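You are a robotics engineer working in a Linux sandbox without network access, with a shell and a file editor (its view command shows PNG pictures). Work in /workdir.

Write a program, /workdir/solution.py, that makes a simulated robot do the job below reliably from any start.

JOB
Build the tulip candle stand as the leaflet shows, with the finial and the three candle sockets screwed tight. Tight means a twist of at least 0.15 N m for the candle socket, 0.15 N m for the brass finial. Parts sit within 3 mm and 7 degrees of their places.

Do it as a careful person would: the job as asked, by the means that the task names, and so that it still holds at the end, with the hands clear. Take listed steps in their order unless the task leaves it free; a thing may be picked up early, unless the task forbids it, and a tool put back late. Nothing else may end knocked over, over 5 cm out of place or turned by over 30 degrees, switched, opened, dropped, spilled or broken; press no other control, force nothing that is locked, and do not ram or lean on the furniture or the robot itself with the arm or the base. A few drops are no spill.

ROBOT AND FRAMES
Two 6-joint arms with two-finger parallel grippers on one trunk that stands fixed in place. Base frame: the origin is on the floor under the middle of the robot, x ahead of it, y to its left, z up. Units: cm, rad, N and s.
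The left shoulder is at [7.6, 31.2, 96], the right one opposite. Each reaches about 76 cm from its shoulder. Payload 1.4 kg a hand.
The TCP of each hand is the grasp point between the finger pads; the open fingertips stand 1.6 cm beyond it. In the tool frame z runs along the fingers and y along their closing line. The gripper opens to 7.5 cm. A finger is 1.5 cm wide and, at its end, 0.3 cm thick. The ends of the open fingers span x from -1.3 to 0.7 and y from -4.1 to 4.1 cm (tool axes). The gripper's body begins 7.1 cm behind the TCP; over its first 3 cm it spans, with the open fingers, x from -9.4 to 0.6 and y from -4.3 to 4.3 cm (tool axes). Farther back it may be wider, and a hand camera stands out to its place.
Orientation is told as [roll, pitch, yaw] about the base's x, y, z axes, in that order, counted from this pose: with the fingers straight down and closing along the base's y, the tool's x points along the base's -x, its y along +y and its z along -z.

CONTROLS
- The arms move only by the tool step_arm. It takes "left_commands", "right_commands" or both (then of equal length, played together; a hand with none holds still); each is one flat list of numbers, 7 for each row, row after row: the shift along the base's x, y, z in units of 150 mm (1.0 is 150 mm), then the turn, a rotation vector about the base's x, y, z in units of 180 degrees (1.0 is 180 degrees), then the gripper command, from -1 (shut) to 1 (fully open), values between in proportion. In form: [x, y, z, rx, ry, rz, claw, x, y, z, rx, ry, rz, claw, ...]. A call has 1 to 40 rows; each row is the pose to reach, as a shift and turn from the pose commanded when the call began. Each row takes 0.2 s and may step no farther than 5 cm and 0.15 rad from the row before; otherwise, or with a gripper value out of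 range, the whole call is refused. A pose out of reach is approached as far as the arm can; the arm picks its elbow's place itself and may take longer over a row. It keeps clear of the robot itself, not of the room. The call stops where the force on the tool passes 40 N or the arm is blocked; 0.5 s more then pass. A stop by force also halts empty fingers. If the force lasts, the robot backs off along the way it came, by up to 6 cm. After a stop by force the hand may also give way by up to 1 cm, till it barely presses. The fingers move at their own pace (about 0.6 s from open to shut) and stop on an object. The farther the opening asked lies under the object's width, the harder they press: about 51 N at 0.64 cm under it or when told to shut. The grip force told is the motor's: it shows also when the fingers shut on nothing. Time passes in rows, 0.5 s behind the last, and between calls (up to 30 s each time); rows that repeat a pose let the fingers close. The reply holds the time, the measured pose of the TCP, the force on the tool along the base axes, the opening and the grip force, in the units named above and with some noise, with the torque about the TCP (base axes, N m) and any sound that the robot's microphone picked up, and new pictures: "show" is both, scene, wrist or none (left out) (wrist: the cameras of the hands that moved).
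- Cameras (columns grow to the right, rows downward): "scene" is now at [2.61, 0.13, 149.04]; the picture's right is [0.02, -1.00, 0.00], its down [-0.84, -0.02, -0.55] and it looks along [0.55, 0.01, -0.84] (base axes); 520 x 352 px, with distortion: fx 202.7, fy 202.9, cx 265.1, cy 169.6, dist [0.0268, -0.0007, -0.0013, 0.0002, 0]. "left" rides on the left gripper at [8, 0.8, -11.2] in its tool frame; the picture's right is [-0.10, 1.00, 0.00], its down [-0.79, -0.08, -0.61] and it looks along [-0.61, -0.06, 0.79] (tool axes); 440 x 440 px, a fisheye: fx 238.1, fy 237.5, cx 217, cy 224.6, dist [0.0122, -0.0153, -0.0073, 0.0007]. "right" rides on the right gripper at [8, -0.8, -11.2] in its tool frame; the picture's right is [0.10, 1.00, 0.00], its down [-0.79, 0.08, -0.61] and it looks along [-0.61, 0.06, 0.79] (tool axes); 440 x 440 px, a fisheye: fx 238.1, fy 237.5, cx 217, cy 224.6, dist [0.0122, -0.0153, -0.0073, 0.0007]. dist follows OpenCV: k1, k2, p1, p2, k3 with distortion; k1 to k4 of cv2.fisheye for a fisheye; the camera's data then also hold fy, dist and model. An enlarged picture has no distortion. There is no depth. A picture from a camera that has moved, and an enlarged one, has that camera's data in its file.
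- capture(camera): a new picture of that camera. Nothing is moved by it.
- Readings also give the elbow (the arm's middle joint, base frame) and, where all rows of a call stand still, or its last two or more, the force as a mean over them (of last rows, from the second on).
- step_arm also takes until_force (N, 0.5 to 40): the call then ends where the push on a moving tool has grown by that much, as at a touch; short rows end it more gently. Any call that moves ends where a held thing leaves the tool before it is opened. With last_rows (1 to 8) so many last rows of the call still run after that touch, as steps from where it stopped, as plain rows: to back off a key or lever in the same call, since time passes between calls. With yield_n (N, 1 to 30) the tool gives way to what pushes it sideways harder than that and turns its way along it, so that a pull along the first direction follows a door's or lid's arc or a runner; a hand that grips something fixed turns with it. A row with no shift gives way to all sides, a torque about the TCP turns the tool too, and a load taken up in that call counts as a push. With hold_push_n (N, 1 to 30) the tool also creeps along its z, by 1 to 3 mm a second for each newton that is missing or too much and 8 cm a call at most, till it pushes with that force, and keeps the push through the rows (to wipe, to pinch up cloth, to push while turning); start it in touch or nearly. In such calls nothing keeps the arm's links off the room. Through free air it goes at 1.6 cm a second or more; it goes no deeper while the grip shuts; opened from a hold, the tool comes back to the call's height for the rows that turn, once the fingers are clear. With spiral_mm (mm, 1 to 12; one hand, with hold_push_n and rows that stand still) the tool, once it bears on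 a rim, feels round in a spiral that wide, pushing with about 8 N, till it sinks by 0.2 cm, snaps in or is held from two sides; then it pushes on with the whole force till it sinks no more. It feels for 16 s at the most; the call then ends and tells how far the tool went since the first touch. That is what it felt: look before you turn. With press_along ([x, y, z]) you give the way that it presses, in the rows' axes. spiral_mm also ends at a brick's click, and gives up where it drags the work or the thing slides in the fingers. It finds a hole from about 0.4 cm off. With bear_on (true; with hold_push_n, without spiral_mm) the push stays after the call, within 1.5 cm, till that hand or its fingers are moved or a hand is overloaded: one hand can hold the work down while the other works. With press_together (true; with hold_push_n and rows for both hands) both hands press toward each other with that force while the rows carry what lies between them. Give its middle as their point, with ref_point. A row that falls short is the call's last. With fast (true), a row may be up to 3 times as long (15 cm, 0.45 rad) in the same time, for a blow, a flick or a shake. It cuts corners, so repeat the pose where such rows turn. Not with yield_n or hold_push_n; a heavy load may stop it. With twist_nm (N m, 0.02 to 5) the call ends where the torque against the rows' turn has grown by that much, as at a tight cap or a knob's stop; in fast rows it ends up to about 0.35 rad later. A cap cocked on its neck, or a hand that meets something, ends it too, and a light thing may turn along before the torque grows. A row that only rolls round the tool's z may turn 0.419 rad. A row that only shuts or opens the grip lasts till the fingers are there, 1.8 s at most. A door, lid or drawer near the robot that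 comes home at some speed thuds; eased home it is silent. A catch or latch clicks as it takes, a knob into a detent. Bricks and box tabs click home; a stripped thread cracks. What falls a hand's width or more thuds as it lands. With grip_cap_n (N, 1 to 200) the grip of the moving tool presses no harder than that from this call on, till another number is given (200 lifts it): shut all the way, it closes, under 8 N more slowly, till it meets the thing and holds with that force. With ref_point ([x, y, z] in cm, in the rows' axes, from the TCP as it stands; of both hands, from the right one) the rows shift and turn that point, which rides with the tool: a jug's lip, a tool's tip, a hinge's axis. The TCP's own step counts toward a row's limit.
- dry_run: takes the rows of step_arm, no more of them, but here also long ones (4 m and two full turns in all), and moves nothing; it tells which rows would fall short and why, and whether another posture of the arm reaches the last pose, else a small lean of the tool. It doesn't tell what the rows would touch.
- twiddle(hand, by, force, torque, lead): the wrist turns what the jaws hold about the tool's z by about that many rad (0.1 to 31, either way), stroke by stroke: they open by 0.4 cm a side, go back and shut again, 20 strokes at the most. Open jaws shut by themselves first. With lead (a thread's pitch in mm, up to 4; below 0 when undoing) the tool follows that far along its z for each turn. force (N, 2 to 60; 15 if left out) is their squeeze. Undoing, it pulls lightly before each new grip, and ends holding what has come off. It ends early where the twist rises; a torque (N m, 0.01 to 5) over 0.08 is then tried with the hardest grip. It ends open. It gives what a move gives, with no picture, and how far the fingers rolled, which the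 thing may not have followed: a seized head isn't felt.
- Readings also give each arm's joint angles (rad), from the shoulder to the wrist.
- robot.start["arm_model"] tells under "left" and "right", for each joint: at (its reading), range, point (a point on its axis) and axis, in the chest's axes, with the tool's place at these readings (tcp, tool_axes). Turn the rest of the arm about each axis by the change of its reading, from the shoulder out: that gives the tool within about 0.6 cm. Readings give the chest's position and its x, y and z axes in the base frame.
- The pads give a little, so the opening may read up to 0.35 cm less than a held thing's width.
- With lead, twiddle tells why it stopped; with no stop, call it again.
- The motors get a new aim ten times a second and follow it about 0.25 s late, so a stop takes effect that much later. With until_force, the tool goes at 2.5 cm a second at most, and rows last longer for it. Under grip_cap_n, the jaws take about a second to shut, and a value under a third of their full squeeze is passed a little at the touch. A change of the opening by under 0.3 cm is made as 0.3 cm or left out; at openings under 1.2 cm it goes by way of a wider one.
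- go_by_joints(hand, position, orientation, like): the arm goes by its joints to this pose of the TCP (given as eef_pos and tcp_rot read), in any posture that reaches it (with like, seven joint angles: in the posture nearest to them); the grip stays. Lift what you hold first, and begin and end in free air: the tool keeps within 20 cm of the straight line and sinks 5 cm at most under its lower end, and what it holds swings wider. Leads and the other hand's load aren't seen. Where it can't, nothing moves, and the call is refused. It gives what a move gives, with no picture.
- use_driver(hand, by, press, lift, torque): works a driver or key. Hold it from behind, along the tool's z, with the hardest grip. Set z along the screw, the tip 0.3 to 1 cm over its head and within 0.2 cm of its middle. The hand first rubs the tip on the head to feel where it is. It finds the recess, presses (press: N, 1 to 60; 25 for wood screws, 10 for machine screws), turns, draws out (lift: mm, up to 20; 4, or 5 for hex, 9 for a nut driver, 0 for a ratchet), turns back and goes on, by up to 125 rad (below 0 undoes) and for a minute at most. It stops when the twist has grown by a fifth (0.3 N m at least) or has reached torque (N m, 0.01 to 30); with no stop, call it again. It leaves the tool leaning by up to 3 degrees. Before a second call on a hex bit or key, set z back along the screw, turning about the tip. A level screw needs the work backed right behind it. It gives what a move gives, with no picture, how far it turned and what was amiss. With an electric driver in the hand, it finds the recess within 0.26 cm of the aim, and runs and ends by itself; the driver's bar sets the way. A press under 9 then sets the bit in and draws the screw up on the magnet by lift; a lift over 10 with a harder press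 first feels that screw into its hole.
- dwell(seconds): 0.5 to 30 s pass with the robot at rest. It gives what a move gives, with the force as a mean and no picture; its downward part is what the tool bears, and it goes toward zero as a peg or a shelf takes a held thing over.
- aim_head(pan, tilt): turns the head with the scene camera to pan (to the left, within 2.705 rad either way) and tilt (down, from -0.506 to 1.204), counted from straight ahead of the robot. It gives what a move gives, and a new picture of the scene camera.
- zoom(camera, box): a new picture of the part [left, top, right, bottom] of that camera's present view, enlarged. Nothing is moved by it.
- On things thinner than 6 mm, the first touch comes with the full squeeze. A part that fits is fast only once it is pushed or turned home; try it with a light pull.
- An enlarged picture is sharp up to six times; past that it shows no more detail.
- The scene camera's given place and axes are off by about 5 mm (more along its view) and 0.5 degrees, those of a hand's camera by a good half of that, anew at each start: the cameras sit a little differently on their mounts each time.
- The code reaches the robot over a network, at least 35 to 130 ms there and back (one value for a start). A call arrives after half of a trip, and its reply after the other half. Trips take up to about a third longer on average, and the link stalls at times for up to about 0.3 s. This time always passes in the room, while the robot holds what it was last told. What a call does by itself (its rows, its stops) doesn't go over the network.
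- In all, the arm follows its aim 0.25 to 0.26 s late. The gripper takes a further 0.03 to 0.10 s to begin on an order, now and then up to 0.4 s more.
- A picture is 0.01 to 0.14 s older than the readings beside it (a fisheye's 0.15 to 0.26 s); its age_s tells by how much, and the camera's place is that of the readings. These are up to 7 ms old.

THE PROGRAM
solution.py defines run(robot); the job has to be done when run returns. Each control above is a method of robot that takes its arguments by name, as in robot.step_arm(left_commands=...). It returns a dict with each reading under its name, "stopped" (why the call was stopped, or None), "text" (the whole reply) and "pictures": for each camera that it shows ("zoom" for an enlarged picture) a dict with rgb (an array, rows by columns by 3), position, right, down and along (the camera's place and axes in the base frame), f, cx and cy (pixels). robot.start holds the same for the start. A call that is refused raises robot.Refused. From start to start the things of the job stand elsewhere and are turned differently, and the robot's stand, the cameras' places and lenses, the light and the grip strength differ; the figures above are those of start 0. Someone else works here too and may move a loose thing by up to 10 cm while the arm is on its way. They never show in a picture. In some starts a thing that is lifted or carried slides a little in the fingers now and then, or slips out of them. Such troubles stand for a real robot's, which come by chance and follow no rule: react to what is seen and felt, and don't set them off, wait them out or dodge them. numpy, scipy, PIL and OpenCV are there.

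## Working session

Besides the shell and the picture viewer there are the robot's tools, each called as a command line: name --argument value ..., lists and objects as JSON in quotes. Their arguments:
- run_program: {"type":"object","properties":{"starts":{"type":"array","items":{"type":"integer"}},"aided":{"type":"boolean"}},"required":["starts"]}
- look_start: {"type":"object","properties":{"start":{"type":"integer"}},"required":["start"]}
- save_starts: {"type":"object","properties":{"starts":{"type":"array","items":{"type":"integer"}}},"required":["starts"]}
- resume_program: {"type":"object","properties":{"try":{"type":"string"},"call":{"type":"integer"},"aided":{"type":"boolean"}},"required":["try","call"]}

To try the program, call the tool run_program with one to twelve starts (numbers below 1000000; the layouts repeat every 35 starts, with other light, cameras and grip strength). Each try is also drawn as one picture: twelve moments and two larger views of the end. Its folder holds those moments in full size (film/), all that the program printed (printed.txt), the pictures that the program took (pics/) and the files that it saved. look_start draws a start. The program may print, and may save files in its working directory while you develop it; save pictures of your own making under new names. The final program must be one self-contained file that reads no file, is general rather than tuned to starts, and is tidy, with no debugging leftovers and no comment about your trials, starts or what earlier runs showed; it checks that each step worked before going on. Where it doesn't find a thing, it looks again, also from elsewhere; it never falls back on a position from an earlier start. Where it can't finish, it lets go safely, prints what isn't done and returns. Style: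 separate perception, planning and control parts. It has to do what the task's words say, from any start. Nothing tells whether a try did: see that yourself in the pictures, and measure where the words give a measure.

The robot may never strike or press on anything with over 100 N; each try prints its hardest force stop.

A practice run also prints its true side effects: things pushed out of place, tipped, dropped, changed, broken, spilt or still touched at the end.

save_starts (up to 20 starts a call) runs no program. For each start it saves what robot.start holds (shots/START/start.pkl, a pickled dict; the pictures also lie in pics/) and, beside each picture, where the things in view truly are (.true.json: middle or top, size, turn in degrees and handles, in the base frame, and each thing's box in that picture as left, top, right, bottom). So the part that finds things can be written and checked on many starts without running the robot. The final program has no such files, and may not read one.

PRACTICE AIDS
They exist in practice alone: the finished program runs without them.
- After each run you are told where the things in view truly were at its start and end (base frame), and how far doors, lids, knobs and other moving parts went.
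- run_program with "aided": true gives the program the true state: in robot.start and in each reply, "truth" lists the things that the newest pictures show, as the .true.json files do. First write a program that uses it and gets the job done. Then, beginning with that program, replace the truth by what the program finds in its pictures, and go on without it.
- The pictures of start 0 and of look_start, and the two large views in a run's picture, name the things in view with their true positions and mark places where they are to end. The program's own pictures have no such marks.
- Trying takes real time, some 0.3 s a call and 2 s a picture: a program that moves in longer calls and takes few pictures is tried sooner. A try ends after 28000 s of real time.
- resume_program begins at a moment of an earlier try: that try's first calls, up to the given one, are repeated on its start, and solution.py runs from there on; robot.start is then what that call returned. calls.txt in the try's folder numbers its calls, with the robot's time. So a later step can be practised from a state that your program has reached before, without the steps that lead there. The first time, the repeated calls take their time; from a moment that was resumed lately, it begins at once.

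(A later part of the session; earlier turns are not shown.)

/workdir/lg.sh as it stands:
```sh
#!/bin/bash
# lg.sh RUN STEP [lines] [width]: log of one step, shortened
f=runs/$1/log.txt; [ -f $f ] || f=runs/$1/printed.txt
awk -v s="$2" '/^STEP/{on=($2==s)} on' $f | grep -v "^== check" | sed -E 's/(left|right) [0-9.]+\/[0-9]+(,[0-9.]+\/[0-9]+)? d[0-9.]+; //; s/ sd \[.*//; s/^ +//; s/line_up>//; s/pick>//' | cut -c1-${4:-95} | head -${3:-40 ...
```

View /workdir/v/m.png

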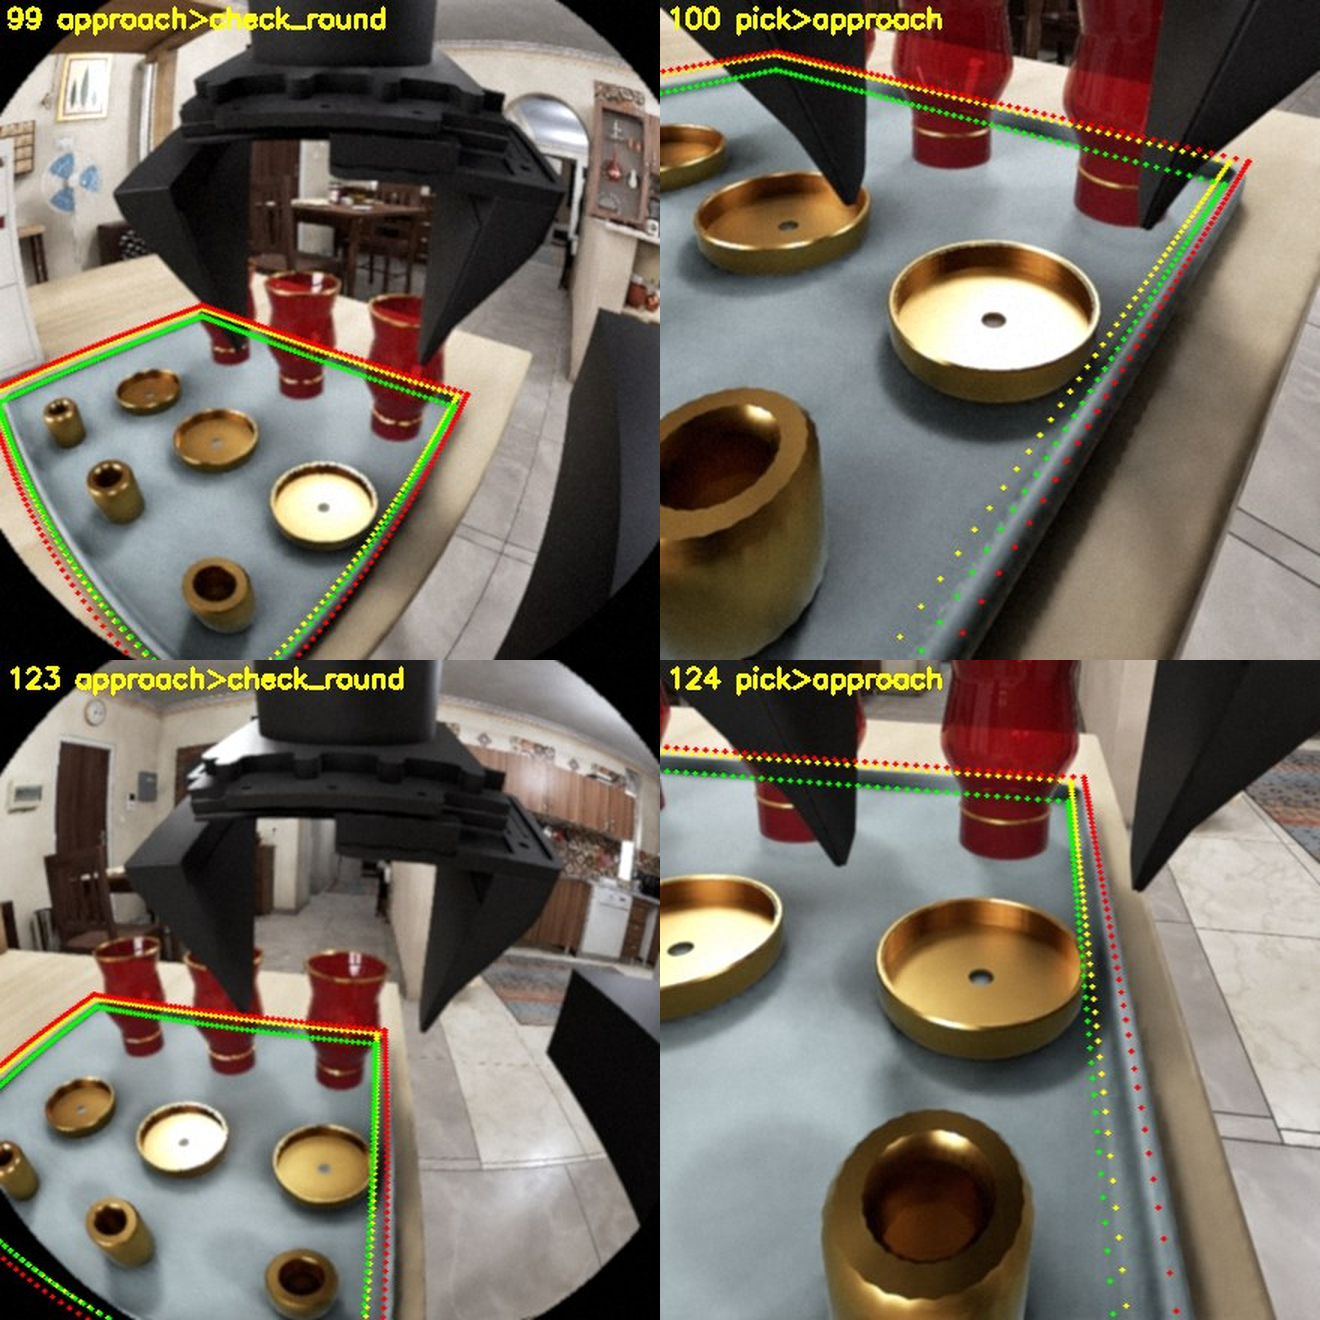

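```bash
cd /workdir; ./lg.sh 023_start88 glass3 60 170; echo ------; grep -n "Trouble" runs/023_start86/log.txt; for s in candle1 candle2 candle3; do ./lg.sh 023_start86 $s 80 110 | grep -B40 "does not go" | grep -v "^#" ; done
```

```text
STEP glass3 clock 2224 [ 33.8 -11.7  88.3]
choose_fetch right at [ 51.3 -40.3  74.5] tilt 30 az -10
#212 approach>check_round: glass 0.68/445 d10.6
#213 approach: glass 0.64/442 d0.8
#214 approach: glass 0.66/437 d1.5
clasp w 5.43 sq 15
#215 pick: glass 0.07/422 d0.4
#216 pick retry: glass 0.26/194 d21.3
#217 line_up: glass 0.22/137,0.22/239 d1.6; foot 0.59/338,0.00/0 d8.5; branch 0.41/45,0.00/0 d7.7; pan 0.57/288,0.71/217 d7.0
inspect miss [ 0.6  2.4 93.3  0.2 -0.2  0. ]
#218 line_up retry: glass 0.22/137,0.22/239 d1.6; foot 0.59/338,0.00/0 d8.5; branch 0.41/45,0.00/0 d7.7; pan 0.57/288,0.71/217 d7.0
Trouble: the glass is not where it was
#219 survey: foot 0.53/284 d1.5; glass 0.58/366 d2.0; glass 0.59/403 d1.8; branch 0.48/45 d1.8; branch 0.72/60 d1.6; branch 0.58/65 d1.7; pan 0.67/315 d2.0; pan 0.67/199 
survey lost [] foot [35.4 -3.3 73.9]
#220 line_up: glass 0.25/133,0.15/248 d1.0; foot 0.58/293,0.00/0 d7.8; branch 0.38/30,0.00/0 d7.5; pan 0.53/285,0.70/222 d7.5
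inspect miss [ 1.2  3.  92.2 -0.1 -2.3  0. ]
#221 line_up retry: glass 0.25/133,0.15/248 d1.0; foot 0.58/293,0.00/0 d7.8; branch 0.38/30,0.00/0 d7.5; pan 0.53/285,0.70/222 d7.5
Trouble: the glass is not where it was
#222 survey: foot 0.54/283 d0.3; glass 0.59/365 d0.2; glass 0.61/403 d0.3; branch 0.48/45 d0.2; branch 0.72/60 d0.2; branch 0.61/65 d0.2; pan 0.67/316 d0.4; pan 0.67/199 
#223 survey: glass 0.83/90,0.00/0,0.73/447 d43.6
survey lost [] foot [35.4 -3.3 73.9]
choose_fetch right at [ 39.4 -30.1  74.5] tilt 30 az 0
#224 approach>check_round: glass 0.72/447 d37.5
#225 approach: glass 0.73/443 d1.5
#226 approach: glass 0.70/440 d0.8
clasp w 5.43 sq 15
#227 pick: glass 0.74/422 d0.2
#228 line_up: glass 0.77/146,0.67/149 d1.8; foot 0.65/272,0.00/0 d4.1; branch 0.53/63,0.00/0 d3.9; pan 0.62/304,0.52/190 d4.0
inspect miss [ 2.1  1.8 94.5 -2.  -0.2  0. ]
#229 poise: glass 0.74/144,0.74/138 d0.1; foot 0.67/229,0.00/0 d0.5; branch 0.61/65,0.00/0 d0.4; pan 0.57/296,0.52/206 d0.3
inspect miss [ 1.8  0.1 83.9 -0.  -0.3  0. ]
align [-0.2  0.5 81.1  0.   0.3  0. ]
align [-0.2 -0.5 63.3  0.   0.7  0. ]
#230 lower: glass 0.62/166,0.70/162 d0.2; foot 0.64/291,0.00/0 d0.7; branch 0.66/80,0.00/0 d0.5; pan 0.50/260,0.49/242 d0.5
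inspect miss [-0.  -1.9 31.5  0.2  0.4  0. ]
align [-0.2 -0.  30.1  0.6  0.1  0. ]
align [-0.5 -0.1 18.1  0.5  0.1  0. ]
#231 lower: glass 0.64/137,0.58/134 d1.6; foot 0.62/187,0.00/0 d1.3; branch 0.74/63,0.00/0 d1.1; pan 0.48/248,0.49/217 d1.2
inspect miss [-1.3  0.4 -0.6 -0.9 -0.6  0. ]
#232 check_seated: foot 0.66/345,0.00/0 d1.3; glass 0.66/366,0.60/386 d1.9; branch 0.62/68,0.00/0 d1.2; pan 0.58/237,0.59/222 d1.0
inspect miss [-0.6  0.6 -0.3 -0.9 -0.6  0. ]
------
288:Trouble: the branch does not go into its pocket
678:Trouble: the candle does not go on its place
STEP candle1 clock 2280 [47.  -6.2 89.3]
choose_fetch left at [35.4 32.1 74.3] tilt 35 az 0
clasp w 1.32 sq 12
inspect miss [-7.8  7.1 44.8 -0.3  0.9  0. ]
inspect miss [ 0.8 -1.2 18.4  0.   0.1  0. ]
align [-1.7  0.5 14.5  0.3  0.4  0. ]
align [-0.5  0.1 14.3  0.2  0.2  0. ]
inspect miss [-0.4  0.9  8.9  0.4 -0.4  0. ]
inspect miss [ 1.2 -1.8 20.3  0.1 -0.2  0. ]
align [-0.1 -0.  18.8  0.3  0.1  0. ]
align [ 0.6  0.4 13.1  0.3  0.1  0. ]
inspect miss [-0.3  1.   7.8  0.3  0.1  0. ]
inspect miss [ 2.4 -0.4 22.8 -0.  -0.5  0. ]
align [-0.3  0.  15.9  0.2  0.1  0. ]
align [ 0.7 -0.1 13.2  0.2 -0.3  0. ]
inspect miss [-0.   0.7  7.2  0.  -1.1  0. ]
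inspect miss [ 1.   0.1 21.   0.2 -0.2  0. ]
align [-0.3  0.3 18.5  0.1  0.2  0. ]
inspect miss [-0.1  1.3  3.7  0.1  1.2  0. ]
inspect miss [ 2.   1.3 21.4 -0.  -0.6  0. ]
align [ 1.5 -0.3 17.3  0.4 -0.9  0. ]
Trouble: the candle does not go on its place
```

```bash
cd /workdir; sed -n 640,720p runs/023_start86/log.txt | sed -E 's/(left|right) [0-9.]+\/[0-9]+(,[0-9.]+\/[0-9]+)? d[0-9.]+; //; s/ sd \[.*//' | cut -c1-130; cat a10.py
```

```text
  #245 check_seated: foot 0.55/285 d3.8; branch 0.32/32 d2.1; pan 0.54/284 d1.9; socket 0.58/186 d2.4
    inspect miss [ 0.8 -0.5  0.3 -0.9  0.6  0. ]
== checkpoint candle1 at call 1131
STEP candle1 clock 2280 [47.  -6.2 89.3]
    choose_fetch left at [35.4 32.1 74.3] tilt 35 az 0
  #246 approach>check_round: candle 0.55/176 d6.6; candle 0.31/116 d7.1; candle 0.46/161 d6.6
  #247 pick>approach: candle 0.69/174 d1.0; candle 0.59/131 d0.8
  #248 pick>approach: candle 0.77/172 d1.2
    clasp w 1.32 sq 12
  #249 pick: candle 0.63/74 d1.0
  #250 line_up: candle 0.67/72,0.76/61 d1.2; foot 0.41/48,0.32/8 d6.6; branch 0.67/64,0.59/90 d6.1; pan 0.50/280,0.60/260 d6.8
    inspect miss [-7.8  7.1 44.8 -0.3  0.9  0. ]
  #251 line_up>poise: candle 0.71/50,0.63/60 d0.2; pan 0.45/259,0.52/233 d1.0; socket 0.70/120,0.61/125 d0.9
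    inspect miss [ 0.8 -1.2 18.4  0.   0.1  0. ]
    align [-1.7  0.5 14.5  0.3  0.4  0. ]
    align [-0.5  0.1 14.3  0.2  0.2  0. ]
  #252 lower: candle 0.77/36,0.51/39 d0.1; branch 0.00/2,0.33/6 d1.0; pan 0.48/273,0.49/261 d1.1; socket 0.71/117,0.64/104 d1.0
    inspect miss [-0.4  0.9  8.9  0.4 -0.4  0. ]
  #253 lower>poise: candle 0.68/50,0.62/60 d0.2; pan 0.50/256,0.55/229 d0.5; socket 0.73/123,0.61/125 d0.6
    inspect miss [ 1.2 -1.8 20.3  0.1 -0.2  0. ]
    align [-0.1 -0.  18.8  0.3  0.1  0. ]
    align [ 0.6  0.4 13.1  0.3  0.1  0. ]
  #254 lower: candle 0.78/36,0.47/38 d0.4; branch 0.00/3,0.43/9 d0.2; pan 0.51/275,0.51/260 d0.4; socket 0.71/115,0.64/104 d0.4
    inspect miss [-0.3  1.   7.8  0.3  0.1  0. ]
  #255 lower>poise: candle 0.66/50,0.64/60 d0.4; pan 0.50/253,0.56/219 d0.3; socket 0.74/130,0.62/125 d0.2
    inspect miss [ 2.4 -0.4 22.8 -0.  -0.5  0. ]
    align [-0.3  0.  15.9  0.2  0.1  0. ]
    align [ 0.7 -0.1 13.2  0.2 -0.3  0. ]
  #256 lower: candle 0.79/35,0.52/38 d0.4; branch 0.00/3,0.48/11 d0.2; pan 0.53/273,0.52/259 d0.3; socket 0.71/118,0.63/104 d0.3
    inspect miss [-0.   0.7  7.2  0.  -1.1  0. ]
  #257 lower>poise: candle 0.71/51,0.62/61 d0.3; pan 0.50/258,0.55/226 d0.6; socket 0.75/124,0.62/125 d0.6
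    inspect miss [ 1.   0.1 21.   0.2 -0.2  0. ]
    align [-0.3  0.3 18.5  0.1  0.2  0. ]
  #258 lower: candle 0.80/40,0.45/34 d0.6; branch 0.00/4,0.64/20 d0.9; pan 0.52/274,0.51/258 d1.3; socket 0.73/114,0.61/103 d1.3
    inspect miss [-0.1  1.3  3.7  0.1  1.2  0. ]
  #259 lower>poise: candle 0.73/51,0.62/61 d0.6; pan 0.52/259,0.57/219 d2.2; socket 0.76/124,0.61/125 d2.2
    inspect miss [ 2.   1.3 21.4 -0.  -0.6  0. ]
    align [ 1.5 -0.3 17.3  0.4 -0.9  0. ]
Trouble: the candle does not go on its place
  #260 survey: foot 0.53/338 d4.4; branch 0.53/71 d4.6; branch 0.35/52 d4.2; branch 0.60/60 d4.6; pan 0.72/321 d4.9; pan 0.65/343 
  #261 survey: glass 0.00/0,0.00/0,0.74/447 d0.0; glass 0.00/0,0.00/0,0.72/448 d0.1; glass 0.00/0,0.00/0,0.71/419 d0.1; candle 0.4
    survey lost [] foot [39.3 -2.4 73.7]
  #262 line_up: candle 0.67/75,0.66/63 d1.8; foot 0.70/23,0.57/23 d3.0; branch 0.86/66,0.61/96 d3.2; pan 0.58/282,0.57/262 d3.9
    inspect miss [-1.2  4.9 41.2 -1.2  1.4  0. ]
  #263 line_up>poise: candle 0.67/52,0.73/63 d0.7; pan 0.54/258,0.52/220 d0.4; socket 0.68/124,0.65/125 d0.4
    inspect miss [ 0.3 -1.  22.3  0.3 -1.5  0. ]
    align [-0.3  0.1 16.4  0.6 -1.1  0. ]
    align [-0.   0.3 12.   0.6 -1.4  0. ]
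  #264 lower: candle 0.54/46,0.71/31 d0.4; branch 0.56/6,0.56/42 d0.9; pan 0.57/274,0.48/262 d1.0; socket 0.63/113,0.55/103 d1.0
    inspect miss [ 0.2  0.6  0.6  0.9 -1.8  0. ]
  #265 check_seated: foot 0.43/7,0.00/0 d1.5; branch 0.89/23,0.65/65 d1.2; pan 0.56/281,0.50/262 d1.1; socket 0.64/123,0.57/105 d1
    inspect miss [ 0.3  0.4  0.2 -0.6 -0.1  0. ]
== checkpoint candle2 at call 1245
STEP candle2 clock 2447 [32.4 -7.3 89.3]
    choose_fetch left at [44.1 32.7 74.3] tilt 30 az 0
  #266 approach>check_round: candle 0.49/171 d5.0; candle 0.62/176 d4.3
  #267 pick>approach: candle 0.60/149 d1.1; candle 0.73/176 d1.3
  #268 pick>approach: candle 0.75/173 d0.8
    clasp w 1.32 sq 12
  #269 pick: candle 0.57/71 d0.6
  #270 line_up: candle 0.81/46,0.58/75 d1.1; foot 0.54/281,0.56/47 d12.2; branch 0.65/67,0.00/0 d9.5; pan 0.56/295,0.65/222 d9.3
    inspect miss [-1.4 -7.1 72.4 -0.6  1.1  0. ]
  #271 line_up>poise: candle 0.68/47,0.61/59 d0.3; foot 0.68/19,0.63/25 d2.1; branch 0.81/43,0.00/0 d2.0; pan 0.55/259,0.57/232 d2
    inspect miss [ 0.1  2.7 18.1  0.4  0.2  0. ]
    align [ 0.1  0.  16.3  0.1  0.4  0. ]
    align [ 0.3 -0.5 11.1  0.3  0.5  0. ]
  #272 lower: candle 0.60/42,0.83/27 d0.6; foot 0.37/61,0.44/202 d1.0; branch 0.68/64,0.30/39 d0.9; pan 0.56/275,0.50/263 d0.8
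    inspect miss [ 0.5 -0.6 -0.4 -0.3  0.3  0. ]
  #273 check_seated: foot 0.44/239,0.50/250 d2.5; branch 0.64/63,0.36/51 d2.2; pan 0.59/285,0.51/259 d2.1; socket 0.75/118,0.58/10
    inspect miss [ 0.4 -0.9 -0.1  0.3  0.1  0. ]
== checkpoint candle3 at call 1283
STEP candle3 clock 2516 [38.7  5.9 89.3]
    choose_fetch left at [52.7 33.3 74.3] tilt 30 az 0
  #274 approach>check_round: candle 0.60/176 d10.3
  #275 pick>approach: candle 0.73/175 d1.2
  #276 pick>approach: candle 0.78/174 d0.9
    clasp w 1.32 sq 12
  #277 pick: candle 0.65/68 d1.7
  #278 line_up: candle 0.62/45,0.73/58 d1.1; foot 0.64/325,0.00/0 d8.2; branch 0.30/49,0.00/0 d6.6; pan 0.64/299,0.63/237 d5.8
    inspect miss [ 2.3  0.9 78.  -1.6  0.6  0. ]
  #279 line_up>poise: candle 0.75/45,0.57/55 d0.3; foot 0.57/176,0.00/0 d2.2; branch 0.46/45,0.00/0 d2.2; pan 0.57/259,0.59/243 d1
import sys,off,numpy as np
off.boot(('dev.py',))
run=sys.argv[1]; a,b=int(sys.argv[2]),int(sys.argv[3]); side=sys.argv[4]
R=off.load('runs/%s/rec.pkl'%run,False)
for i in range(a,b):
    n,kw,r=R[i]
    rows=len(kw.get(side+'_commands',[]))//7
    print(i,n,rows,[k for k in kw if not k.endswith('commands')],'pos',r.get(side+'_eef_pos'),'rot',np.round(np.array(r.get(side+'_tcp_rot',[0,0,0]))/DEG),'F',r.get(side+'_force'),'T',r.get(side+'_wrist_torque'),'j',np.round(r.get(side+'_joint angles',[0]),2),r.get('stopped') or '')
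```

```bash
cd /workdir; python a10.py 023_start86 1150 1212 left | cut -c1-170 | sed -E "s/ j \[.*//"
```

```text
1150 step_arm 6 [] pos [45.61, -8.5, 99.38] rot [ -0. -37. -43.] F [-0.7, 1.3, -0.2] T [0.0, 0.03, -0.04]
1151 step_arm 8 [] pos [45.5, -8.52, 97.53] rot [  0. -38. -43.] F [3.0, -3.9, 1.0] T [-0.03, 0.05, -0.01]
1152 step_arm 5 [] pos [45.5, -8.55, 96.89] rot [  0. -38. -43.] F [3.8, -2.1, 0.5] T [0.0, 0.0, 0.0]
1153 zoom 0 ['camera', 'box'] pos None rot [0. 0. 0.] F None T None
1154 zoom 0 ['camera', 'box'] pos None rot [0. 0. 0.] F None T None
1155 step_arm 2 [] pos [45.45, -8.39, 96.81] rot [  1. -38. -43.] F [-0.5, 1.0, -1.4] T [-0.03, 0.02, -0.01]
1156 step_arm 2 [] pos [45.56, -8.44, 96.92] rot [  1. -38. -44.] F [-1.9, 1.8, -1.7] T [-0.01, 0.03, 0.01]
1157 step_arm 2 [] pos [45.66, -8.54, 97.01] rot [  1. -38. -43.] F [1.3, -0.5, 0.3] T [-0.01, 0.02, -0.06]
1158 step_arm 2 [] pos [45.65, -8.55, 97.01] rot [  1. -38. -43.] F [0.7, -0.5, -0.3] T [0.03, 0.01, -0.02]
1159 step_arm 2 [] pos [45.62, -8.58, 97.0] rot [  0. -38. -43.] F [1.5, -1.2, 0.5] T [-0.02, -0.01, -0.01]
1160 step_arm 2 [] pos [45.44, -8.39, 96.54] rot [  0. -38. -43.] F [2.5, -2.4, 0.0] T [0.0, 0.02, -0.01]
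1161 step_arm 4 [] pos [45.51, -8.47, 96.53] rot [  0. -38. -43.] F [1.9, -1.0, 1.4] T [0.03, 0.02, -0.01]
1162 step_arm 11 [] pos [45.58, -8.44, 96.11] rot [  1. -39. -43.] F [1.6, -1.6, 3.2] T [0.04, 0.04, 0.02]
1163 step_arm 4 [] pos [45.42, -8.37, 95.87] rot [  1. -38. -43.] F [0.9, 0.5, 0.2] T [-0.03, -0.06, -0.07]
1164 zoom 0 ['camera', 'box'] pos None rot [0. 0. 0.] F None T None
1165 zoom 0 ['camera', 'box'] pos None rot [0. 0. 0.] F None T None
1166 step_arm 9 [] pos [45.52, -8.46, 97.19] rot [  1. -38. -43.] F [-2.0, 2.7, -1.9] T [-0.03, -0.01, 0.01]
1167 step_arm 4 [] pos [45.63, -8.45, 96.95] rot [  0. -38. -43.] F [-2.8, 2.1, -1.6] T [0.01, -0.08, -0.02]
1168 zoom 0 ['camera', 'box'] pos None rot [0. 0. 0.] F None T None
1169 zoom 0 ['camera', 'box'] pos None rot [0. 0. 0.] F None T None
1170 step_arm 2 [] pos [45.67, -8.41, 96.92] rot [  0. -38. -42.] F [0.0, 0.0, -0.4] T [-0.02, 0.0, -0.04]
1171 step_arm 2 [] pos [45.54, -8.29, 96.53] rot [  0. -37. -43.] F [1.7, -0.9, 0.0] T [0.01, 0.01, -0.04]
1172 step_arm 2 [] pos [45.63, -8.29, 96.8] rot [  1. -38. -42.] F [-2.5, 2.5, -1.5] T [-0.02, 0.02, -0.06]
1173 step_arm 2 [] pos [45.73, -8.35, 96.99] rot [  1. -38. -42.] F [-1.6, 0.9, -0.7] T [-0.03, -0.01, -0.04]
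1174 step_arm 2 [] pos [45.67, -8.31, 96.9] rot [  0. -38. -42.] F [-2.2, 2.1, -1.2] T [-0.02, -0.02, -0.04]
1175 step_arm 7 [] pos [45.76, -8.33, 96.3] rot [  0. -38. -42.] F [3.0, -3.1, 0.5] T [0.01, 0.04, 0.02]
1176 step_arm 10 [] pos [45.79, -8.31, 96.15] rot [  0. -38. -42.] F [1.1, -0.7, 2.6] T [0.05, 0.02, -0.02]
1177 step_arm 4 [] pos [45.68, -8.13, 95.75] rot [  0. -38. -42.] F [1.5, -2.2, -0.2] T [0.04, 0.03, 0.0]
1178 zoom 0 ['camera', 'box'] pos None rot [0. 0. 0.] F None T None
1179 zoom 0 ['camera', 'box'] pos None rot [0. 0. 0.] F None T None
1180 step_arm 10 [] pos [45.74, -8.13, 97.33] rot [  0. -38. -42.] F [-2.4, 1.4, -0.9] T [-0.03, -0.02, -0.02]
1181 step_arm 4 [] pos [45.8, -8.34, 97.2] rot [ -0. -38. -42.] F [-0.9, -0.1, 0.7] T [0.03, -0.02, 0.04]
1182 zoom 0 ['camera', 'box'] pos None rot [0. 0. 0.] F None T None
1183 zoom 0 ['camera', 'box'] pos None rot [0. 0. 0.] F None T None
1184 step_arm 2 [] pos [45.65, -8.27, 96.39] rot [ -0. -37. -42.] F [0.5, -1.2, 0.6] T [0.02, 0.01, 0.02]
1185 step_arm 2 [] pos [45.68, -8.28, 96.52] rot [ -0. -38. -42.] F [3.0, -2.5, 1.7] T [-0.03, -0.02, 0.03]
1186 step_arm 5 [] pos [45.73, -8.33, 96.33] rot [  0. -38. -43.] F [2.0, -1.5, 0.2] T [0.01, -0.02, 0.06]
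1187 step_arm 10 [] pos [45.77, -8.32, 96.24] rot [  0. -39. -43.] F [2.2, -1.6, 3.1] T [0.06, 0.08, 0.01]
1188 step_arm 4 [] pos [45.63, -8.15, 95.69] rot [  0. -38. -43.] F [1.8, -2.3, 0.5] T [-0.02, 0.02, 0.02]
1189 zoom 0 ['camera', 'box'] pos None rot [0. 0. 0.] F None T None
1190 zoom 0 ['camera', 'box'] pos None rot [0. 0. 0.] F None T None
1191 step_arm 10 [] pos [45.66, -8.21, 97.33] rot [ -0. -39. -43.] F [-3.1, 2.3, -2.2] T [0.01, -0.01, 0.0]
1192 step_arm 4 [] pos [45.68, -8.27, 97.0] rot [ -0. -38. -43.] F [-2.3, 1.5, -1.3] T [-0.01, -0.01, -0.06]
1193 zoom 0 ['camera', 'box'] pos None rot [0. 0. 0.] F None T None
1194 zoom 0 ['camera', 'box'] pos None rot [0. 0. 0.] F None T None
1195 step_arm 2 [] pos [45.67, -8.27, 96.78] rot [ -1. -37. -42.] F [-2.7, 3.8, -0.6] T [-0.04, -0.01, -0.03]
1196 step_arm 7 [] pos [45.9, -8.35, 96.52] rot [ -1. -38. -42.] F [2.0, -2.8, 1.2] T [0.03, 0.03, -0.06]
1197 step_arm 4 [] pos [45.8, -8.13, 95.22] rot [ -1. -36. -42.] F [-1.3, -0.1, 0.2] T [-0.04, -0.03, 0.0]
1198 zoom 0 ['camera', 'box'] pos None rot [0. 0. 0.] F None T None
1199 zoom 0 ['camera', 'box'] pos None rot [0. 0. 0.] F None T None
1200 step_arm 12 [] pos [45.85, -8.08, 97.29] rot [ -1. -36. -42.] F [-3.3, 2.9, -2.0] T [-0.01, 0.01, -0.01]
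1201 step_arm 5 [] pos [45.7, -8.35, 97.18] rot [ -0. -38. -43.] F [2.3, -2.5, 0.5] T [0.0, 0.01, 0.0]
1202 zoom 0 ['camera', 'box'] pos None rot [0. 0. 0.] F None T None
1203 zoom 0 ['camera', 'box'] pos None rot [0. 0. 0.] F None T None
1204 step_arm 2 [] pos [45.51, -8.55, 97.03] rot [ -1. -38. -43.] F [2.3, -1.2, 0.5] T [0.02, -0.02, 0.03]
1205 step_arm 2 [] pos [45.52, -8.52, 97.02] rot [ -0. -38. -44.] F [1.1, -1.5, 0.5] T [0.0, -0.01, 0.02]
1206 step_arm 2 [] pos [45.44, -8.44, 96.69] rot [ -0. -37. -44.] F [2.1, -2.3, 1.4] T [0.03, 0.03, 0.03]
1207 step_arm 2 [] pos [45.46, -8.41, 96.71] rot [  0. -37. -45.] F [-0.6, -1.4, -0.5] T [0.02, 0.02, 0.08]
1208 step_arm 2 [] pos [45.62, -8.56, 96.82] rot [  0. -38. -45.] F [1.3, -0.3, -0.7] T [-0.02, 0.01, 0.05]
1209 step_arm 2 [] pos [45.63, -8.54, 96.85] rot [  0. -38. -45.] F [2.0, -1.3, 1.5] T [0.04, 0.04, 0.04]
1210 step_arm 4 [] pos [45.55, -8.58, 96.78] rot [  0. -38. -45.] F [2.6, -1.9, -0.3] T [0.02, 0.02, 0.05]
1211 step_arm 5 [] pos [45.49, -8.66, 98.22] rot [  1. -38. -46.] F [-2.9, 1.7, -0.8] T [0.01, -0.03, -0.01]
```

```bash
cd /workdir; cat > a30.py <<'E'
"supports of the held part by tag"
import re,sys,glob,collections,numpy as np
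D=collections.defaultdict(list)
for f in sys.argv[1:]:
    for l in open(f+'/log.txt'):
        m=re.match(r'\s+#(\d+) (\S+?)( retry)?: (.*)',l)
        if not m: continue
        tag=m[2].split('>')[-1]
        if tag not in 'pick line_up poise feed lower'.split(): continue
        b=[x for x in m[4].split('; ') if x.split()[0] not in ('left','right')]
        if not b: continue
        name,s=b[0].split()[:2]; v=np.array([[float(y) for y in x.split('/')] for x in s.split(',')])
        D[name,tag].append((round((v[:,0]@v[:,1])/max(v[:,1].sum(),1),2),f[-2:],m[1],'r' if m[3] else ''))
for k in sorted(D): v=sorted(D[k]); print(k,len(v),'med %.2f'%v[len(v)//2][0],' '.join('%.2f(%s#%s%s)'%x for x in v[:4]))
E
python a30.py runs/023_start*
```

```text
('branch', 'feed') 456 med 0.64 0.46(81#56) 0.46(81#57r) 0.46(87#203) 0.46(87#204r)
('branch', 'line_up') 82 med 0.59 0.49(89#52) 0.49(89#53r) 0.50(77#42) 0.50(77#43r)
('branch', 'pick') 74 med 0.64 0.48(72#58) 0.48(72#59r) 0.54(70#50) 0.54(70#51r)
('branch', 'poise') 282 med 0.64 0.53(70#62) 0.53(70#63r) 0.55(72#24) 0.55(72#25r)
('candle', 'line_up') 34 med 0.68 0.55(89#183) 0.57(70#176) 0.60(89#167) 0.61(88#172)
('candle', 'lower') 38 med 0.61 0.47(72#237) 0.47(72#238r) 0.54(70#178) 0.54(75#178)
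('candle', 'pick') 36 med 0.63 0.47(70#183) 0.49(70#192) 0.50(70#174) 0.54(84#177)
('candle', 'poise') 38 med 0.65 0.54(80#203) 0.56(72#236) 0.56(84#195) 0.57(88#181)
('disc', 'line_up') 12 med 0.61 0.58(71#100) 0.59(70#77) 0.59(77#79) 0.59(89#71)
('disc', 'lower') 12 med 0.56 0.53(80#77) 0.53(81#71) 0.54(77#82) 0.55(72#141)
('disc', 'pick') 12 med 0.67 0.59(75#68) 0.63(80#74) 0.64(84#82) 0.64(86#154)
('disc', 'poise') 13 med 0.57 0.41(77#80) 0.46(77#81r) 0.55(75#70) 0.55(89#72)
('finial', 'line_up') 12 med 0.57 0.53(72#147) 0.56(77#88) 0.56(84#91) 0.56(89#79)
('finial', 'lower') 13 med 0.53 0.50(84#93) 0.50(84#94r) 0.51(87#278) 0.52(72#149)
('finial', 'pick') 12 med 0.56 0.52(70#84) 0.53(75#76) 0.53(86#162) 0.54(81#76)
('finial', 'poise') 12 med 0.55 0.52(81#78) 0.52(87#277) 0.53(72#148) 0.53(84#92)
('glass', 'line_up') 38 med 0.69 0.18(88#220) 0.18(88#221r) 0.22(88#217) 0.22(88#218r)
('glass', 'lower') 66 med 0.64 0.54(89#211) 0.55(75#205) 0.55(89#212) 0.57(89#194)
('glass', 'pick') 36 med 0.70 0.07(88#215) 0.20(88#204) 0.26(88#216r) 0.44(88#205r)
('glass', 'poise') 33 med 0.70 0.61(70#221) 0.61(72#271) 0.61(87#396) 0.62(75#203)
('pan', 'line_up') 38 med 0.58 0.09(77#120) 0.49(89#117) 0.50(71#156) 0.51(81#107)
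('pan', 'lower') 46 med 0.50 0.47(75#112) 0.47(75#113r) 0.48(70#122) 0.48(70#123r)
('pan', 'pick') 61 med 0.51 0.42(81#105) 0.45(89#104) 0.46(70#108) 0.46(71#154)
('pan', 'poise') 48 med 0.51 0.45(81#117) 0.47(70#120) 0.47(70#121r) 0.47(86#200)
('socket', 'line_up') 33 med 0.64 0.53(89#128) 0.54(71#164) 0.54(71#177) 0.57(89#141)
('socket', 'lower') 36 med 0.56 0.45(89#144) 0.45(89#145r) 0.48(89#157) 0.48(89#158r)
('socket', 'pick') 33 med 0.63 0.55(84#142) 0.55(84#165) 0.56(80#180) 0.56(81#137)
('socket', 'poise') 37 med 0.58 0.45(89#142) 0.45(89#143r) 0.49(71#178) 0.49(71#179r)
```

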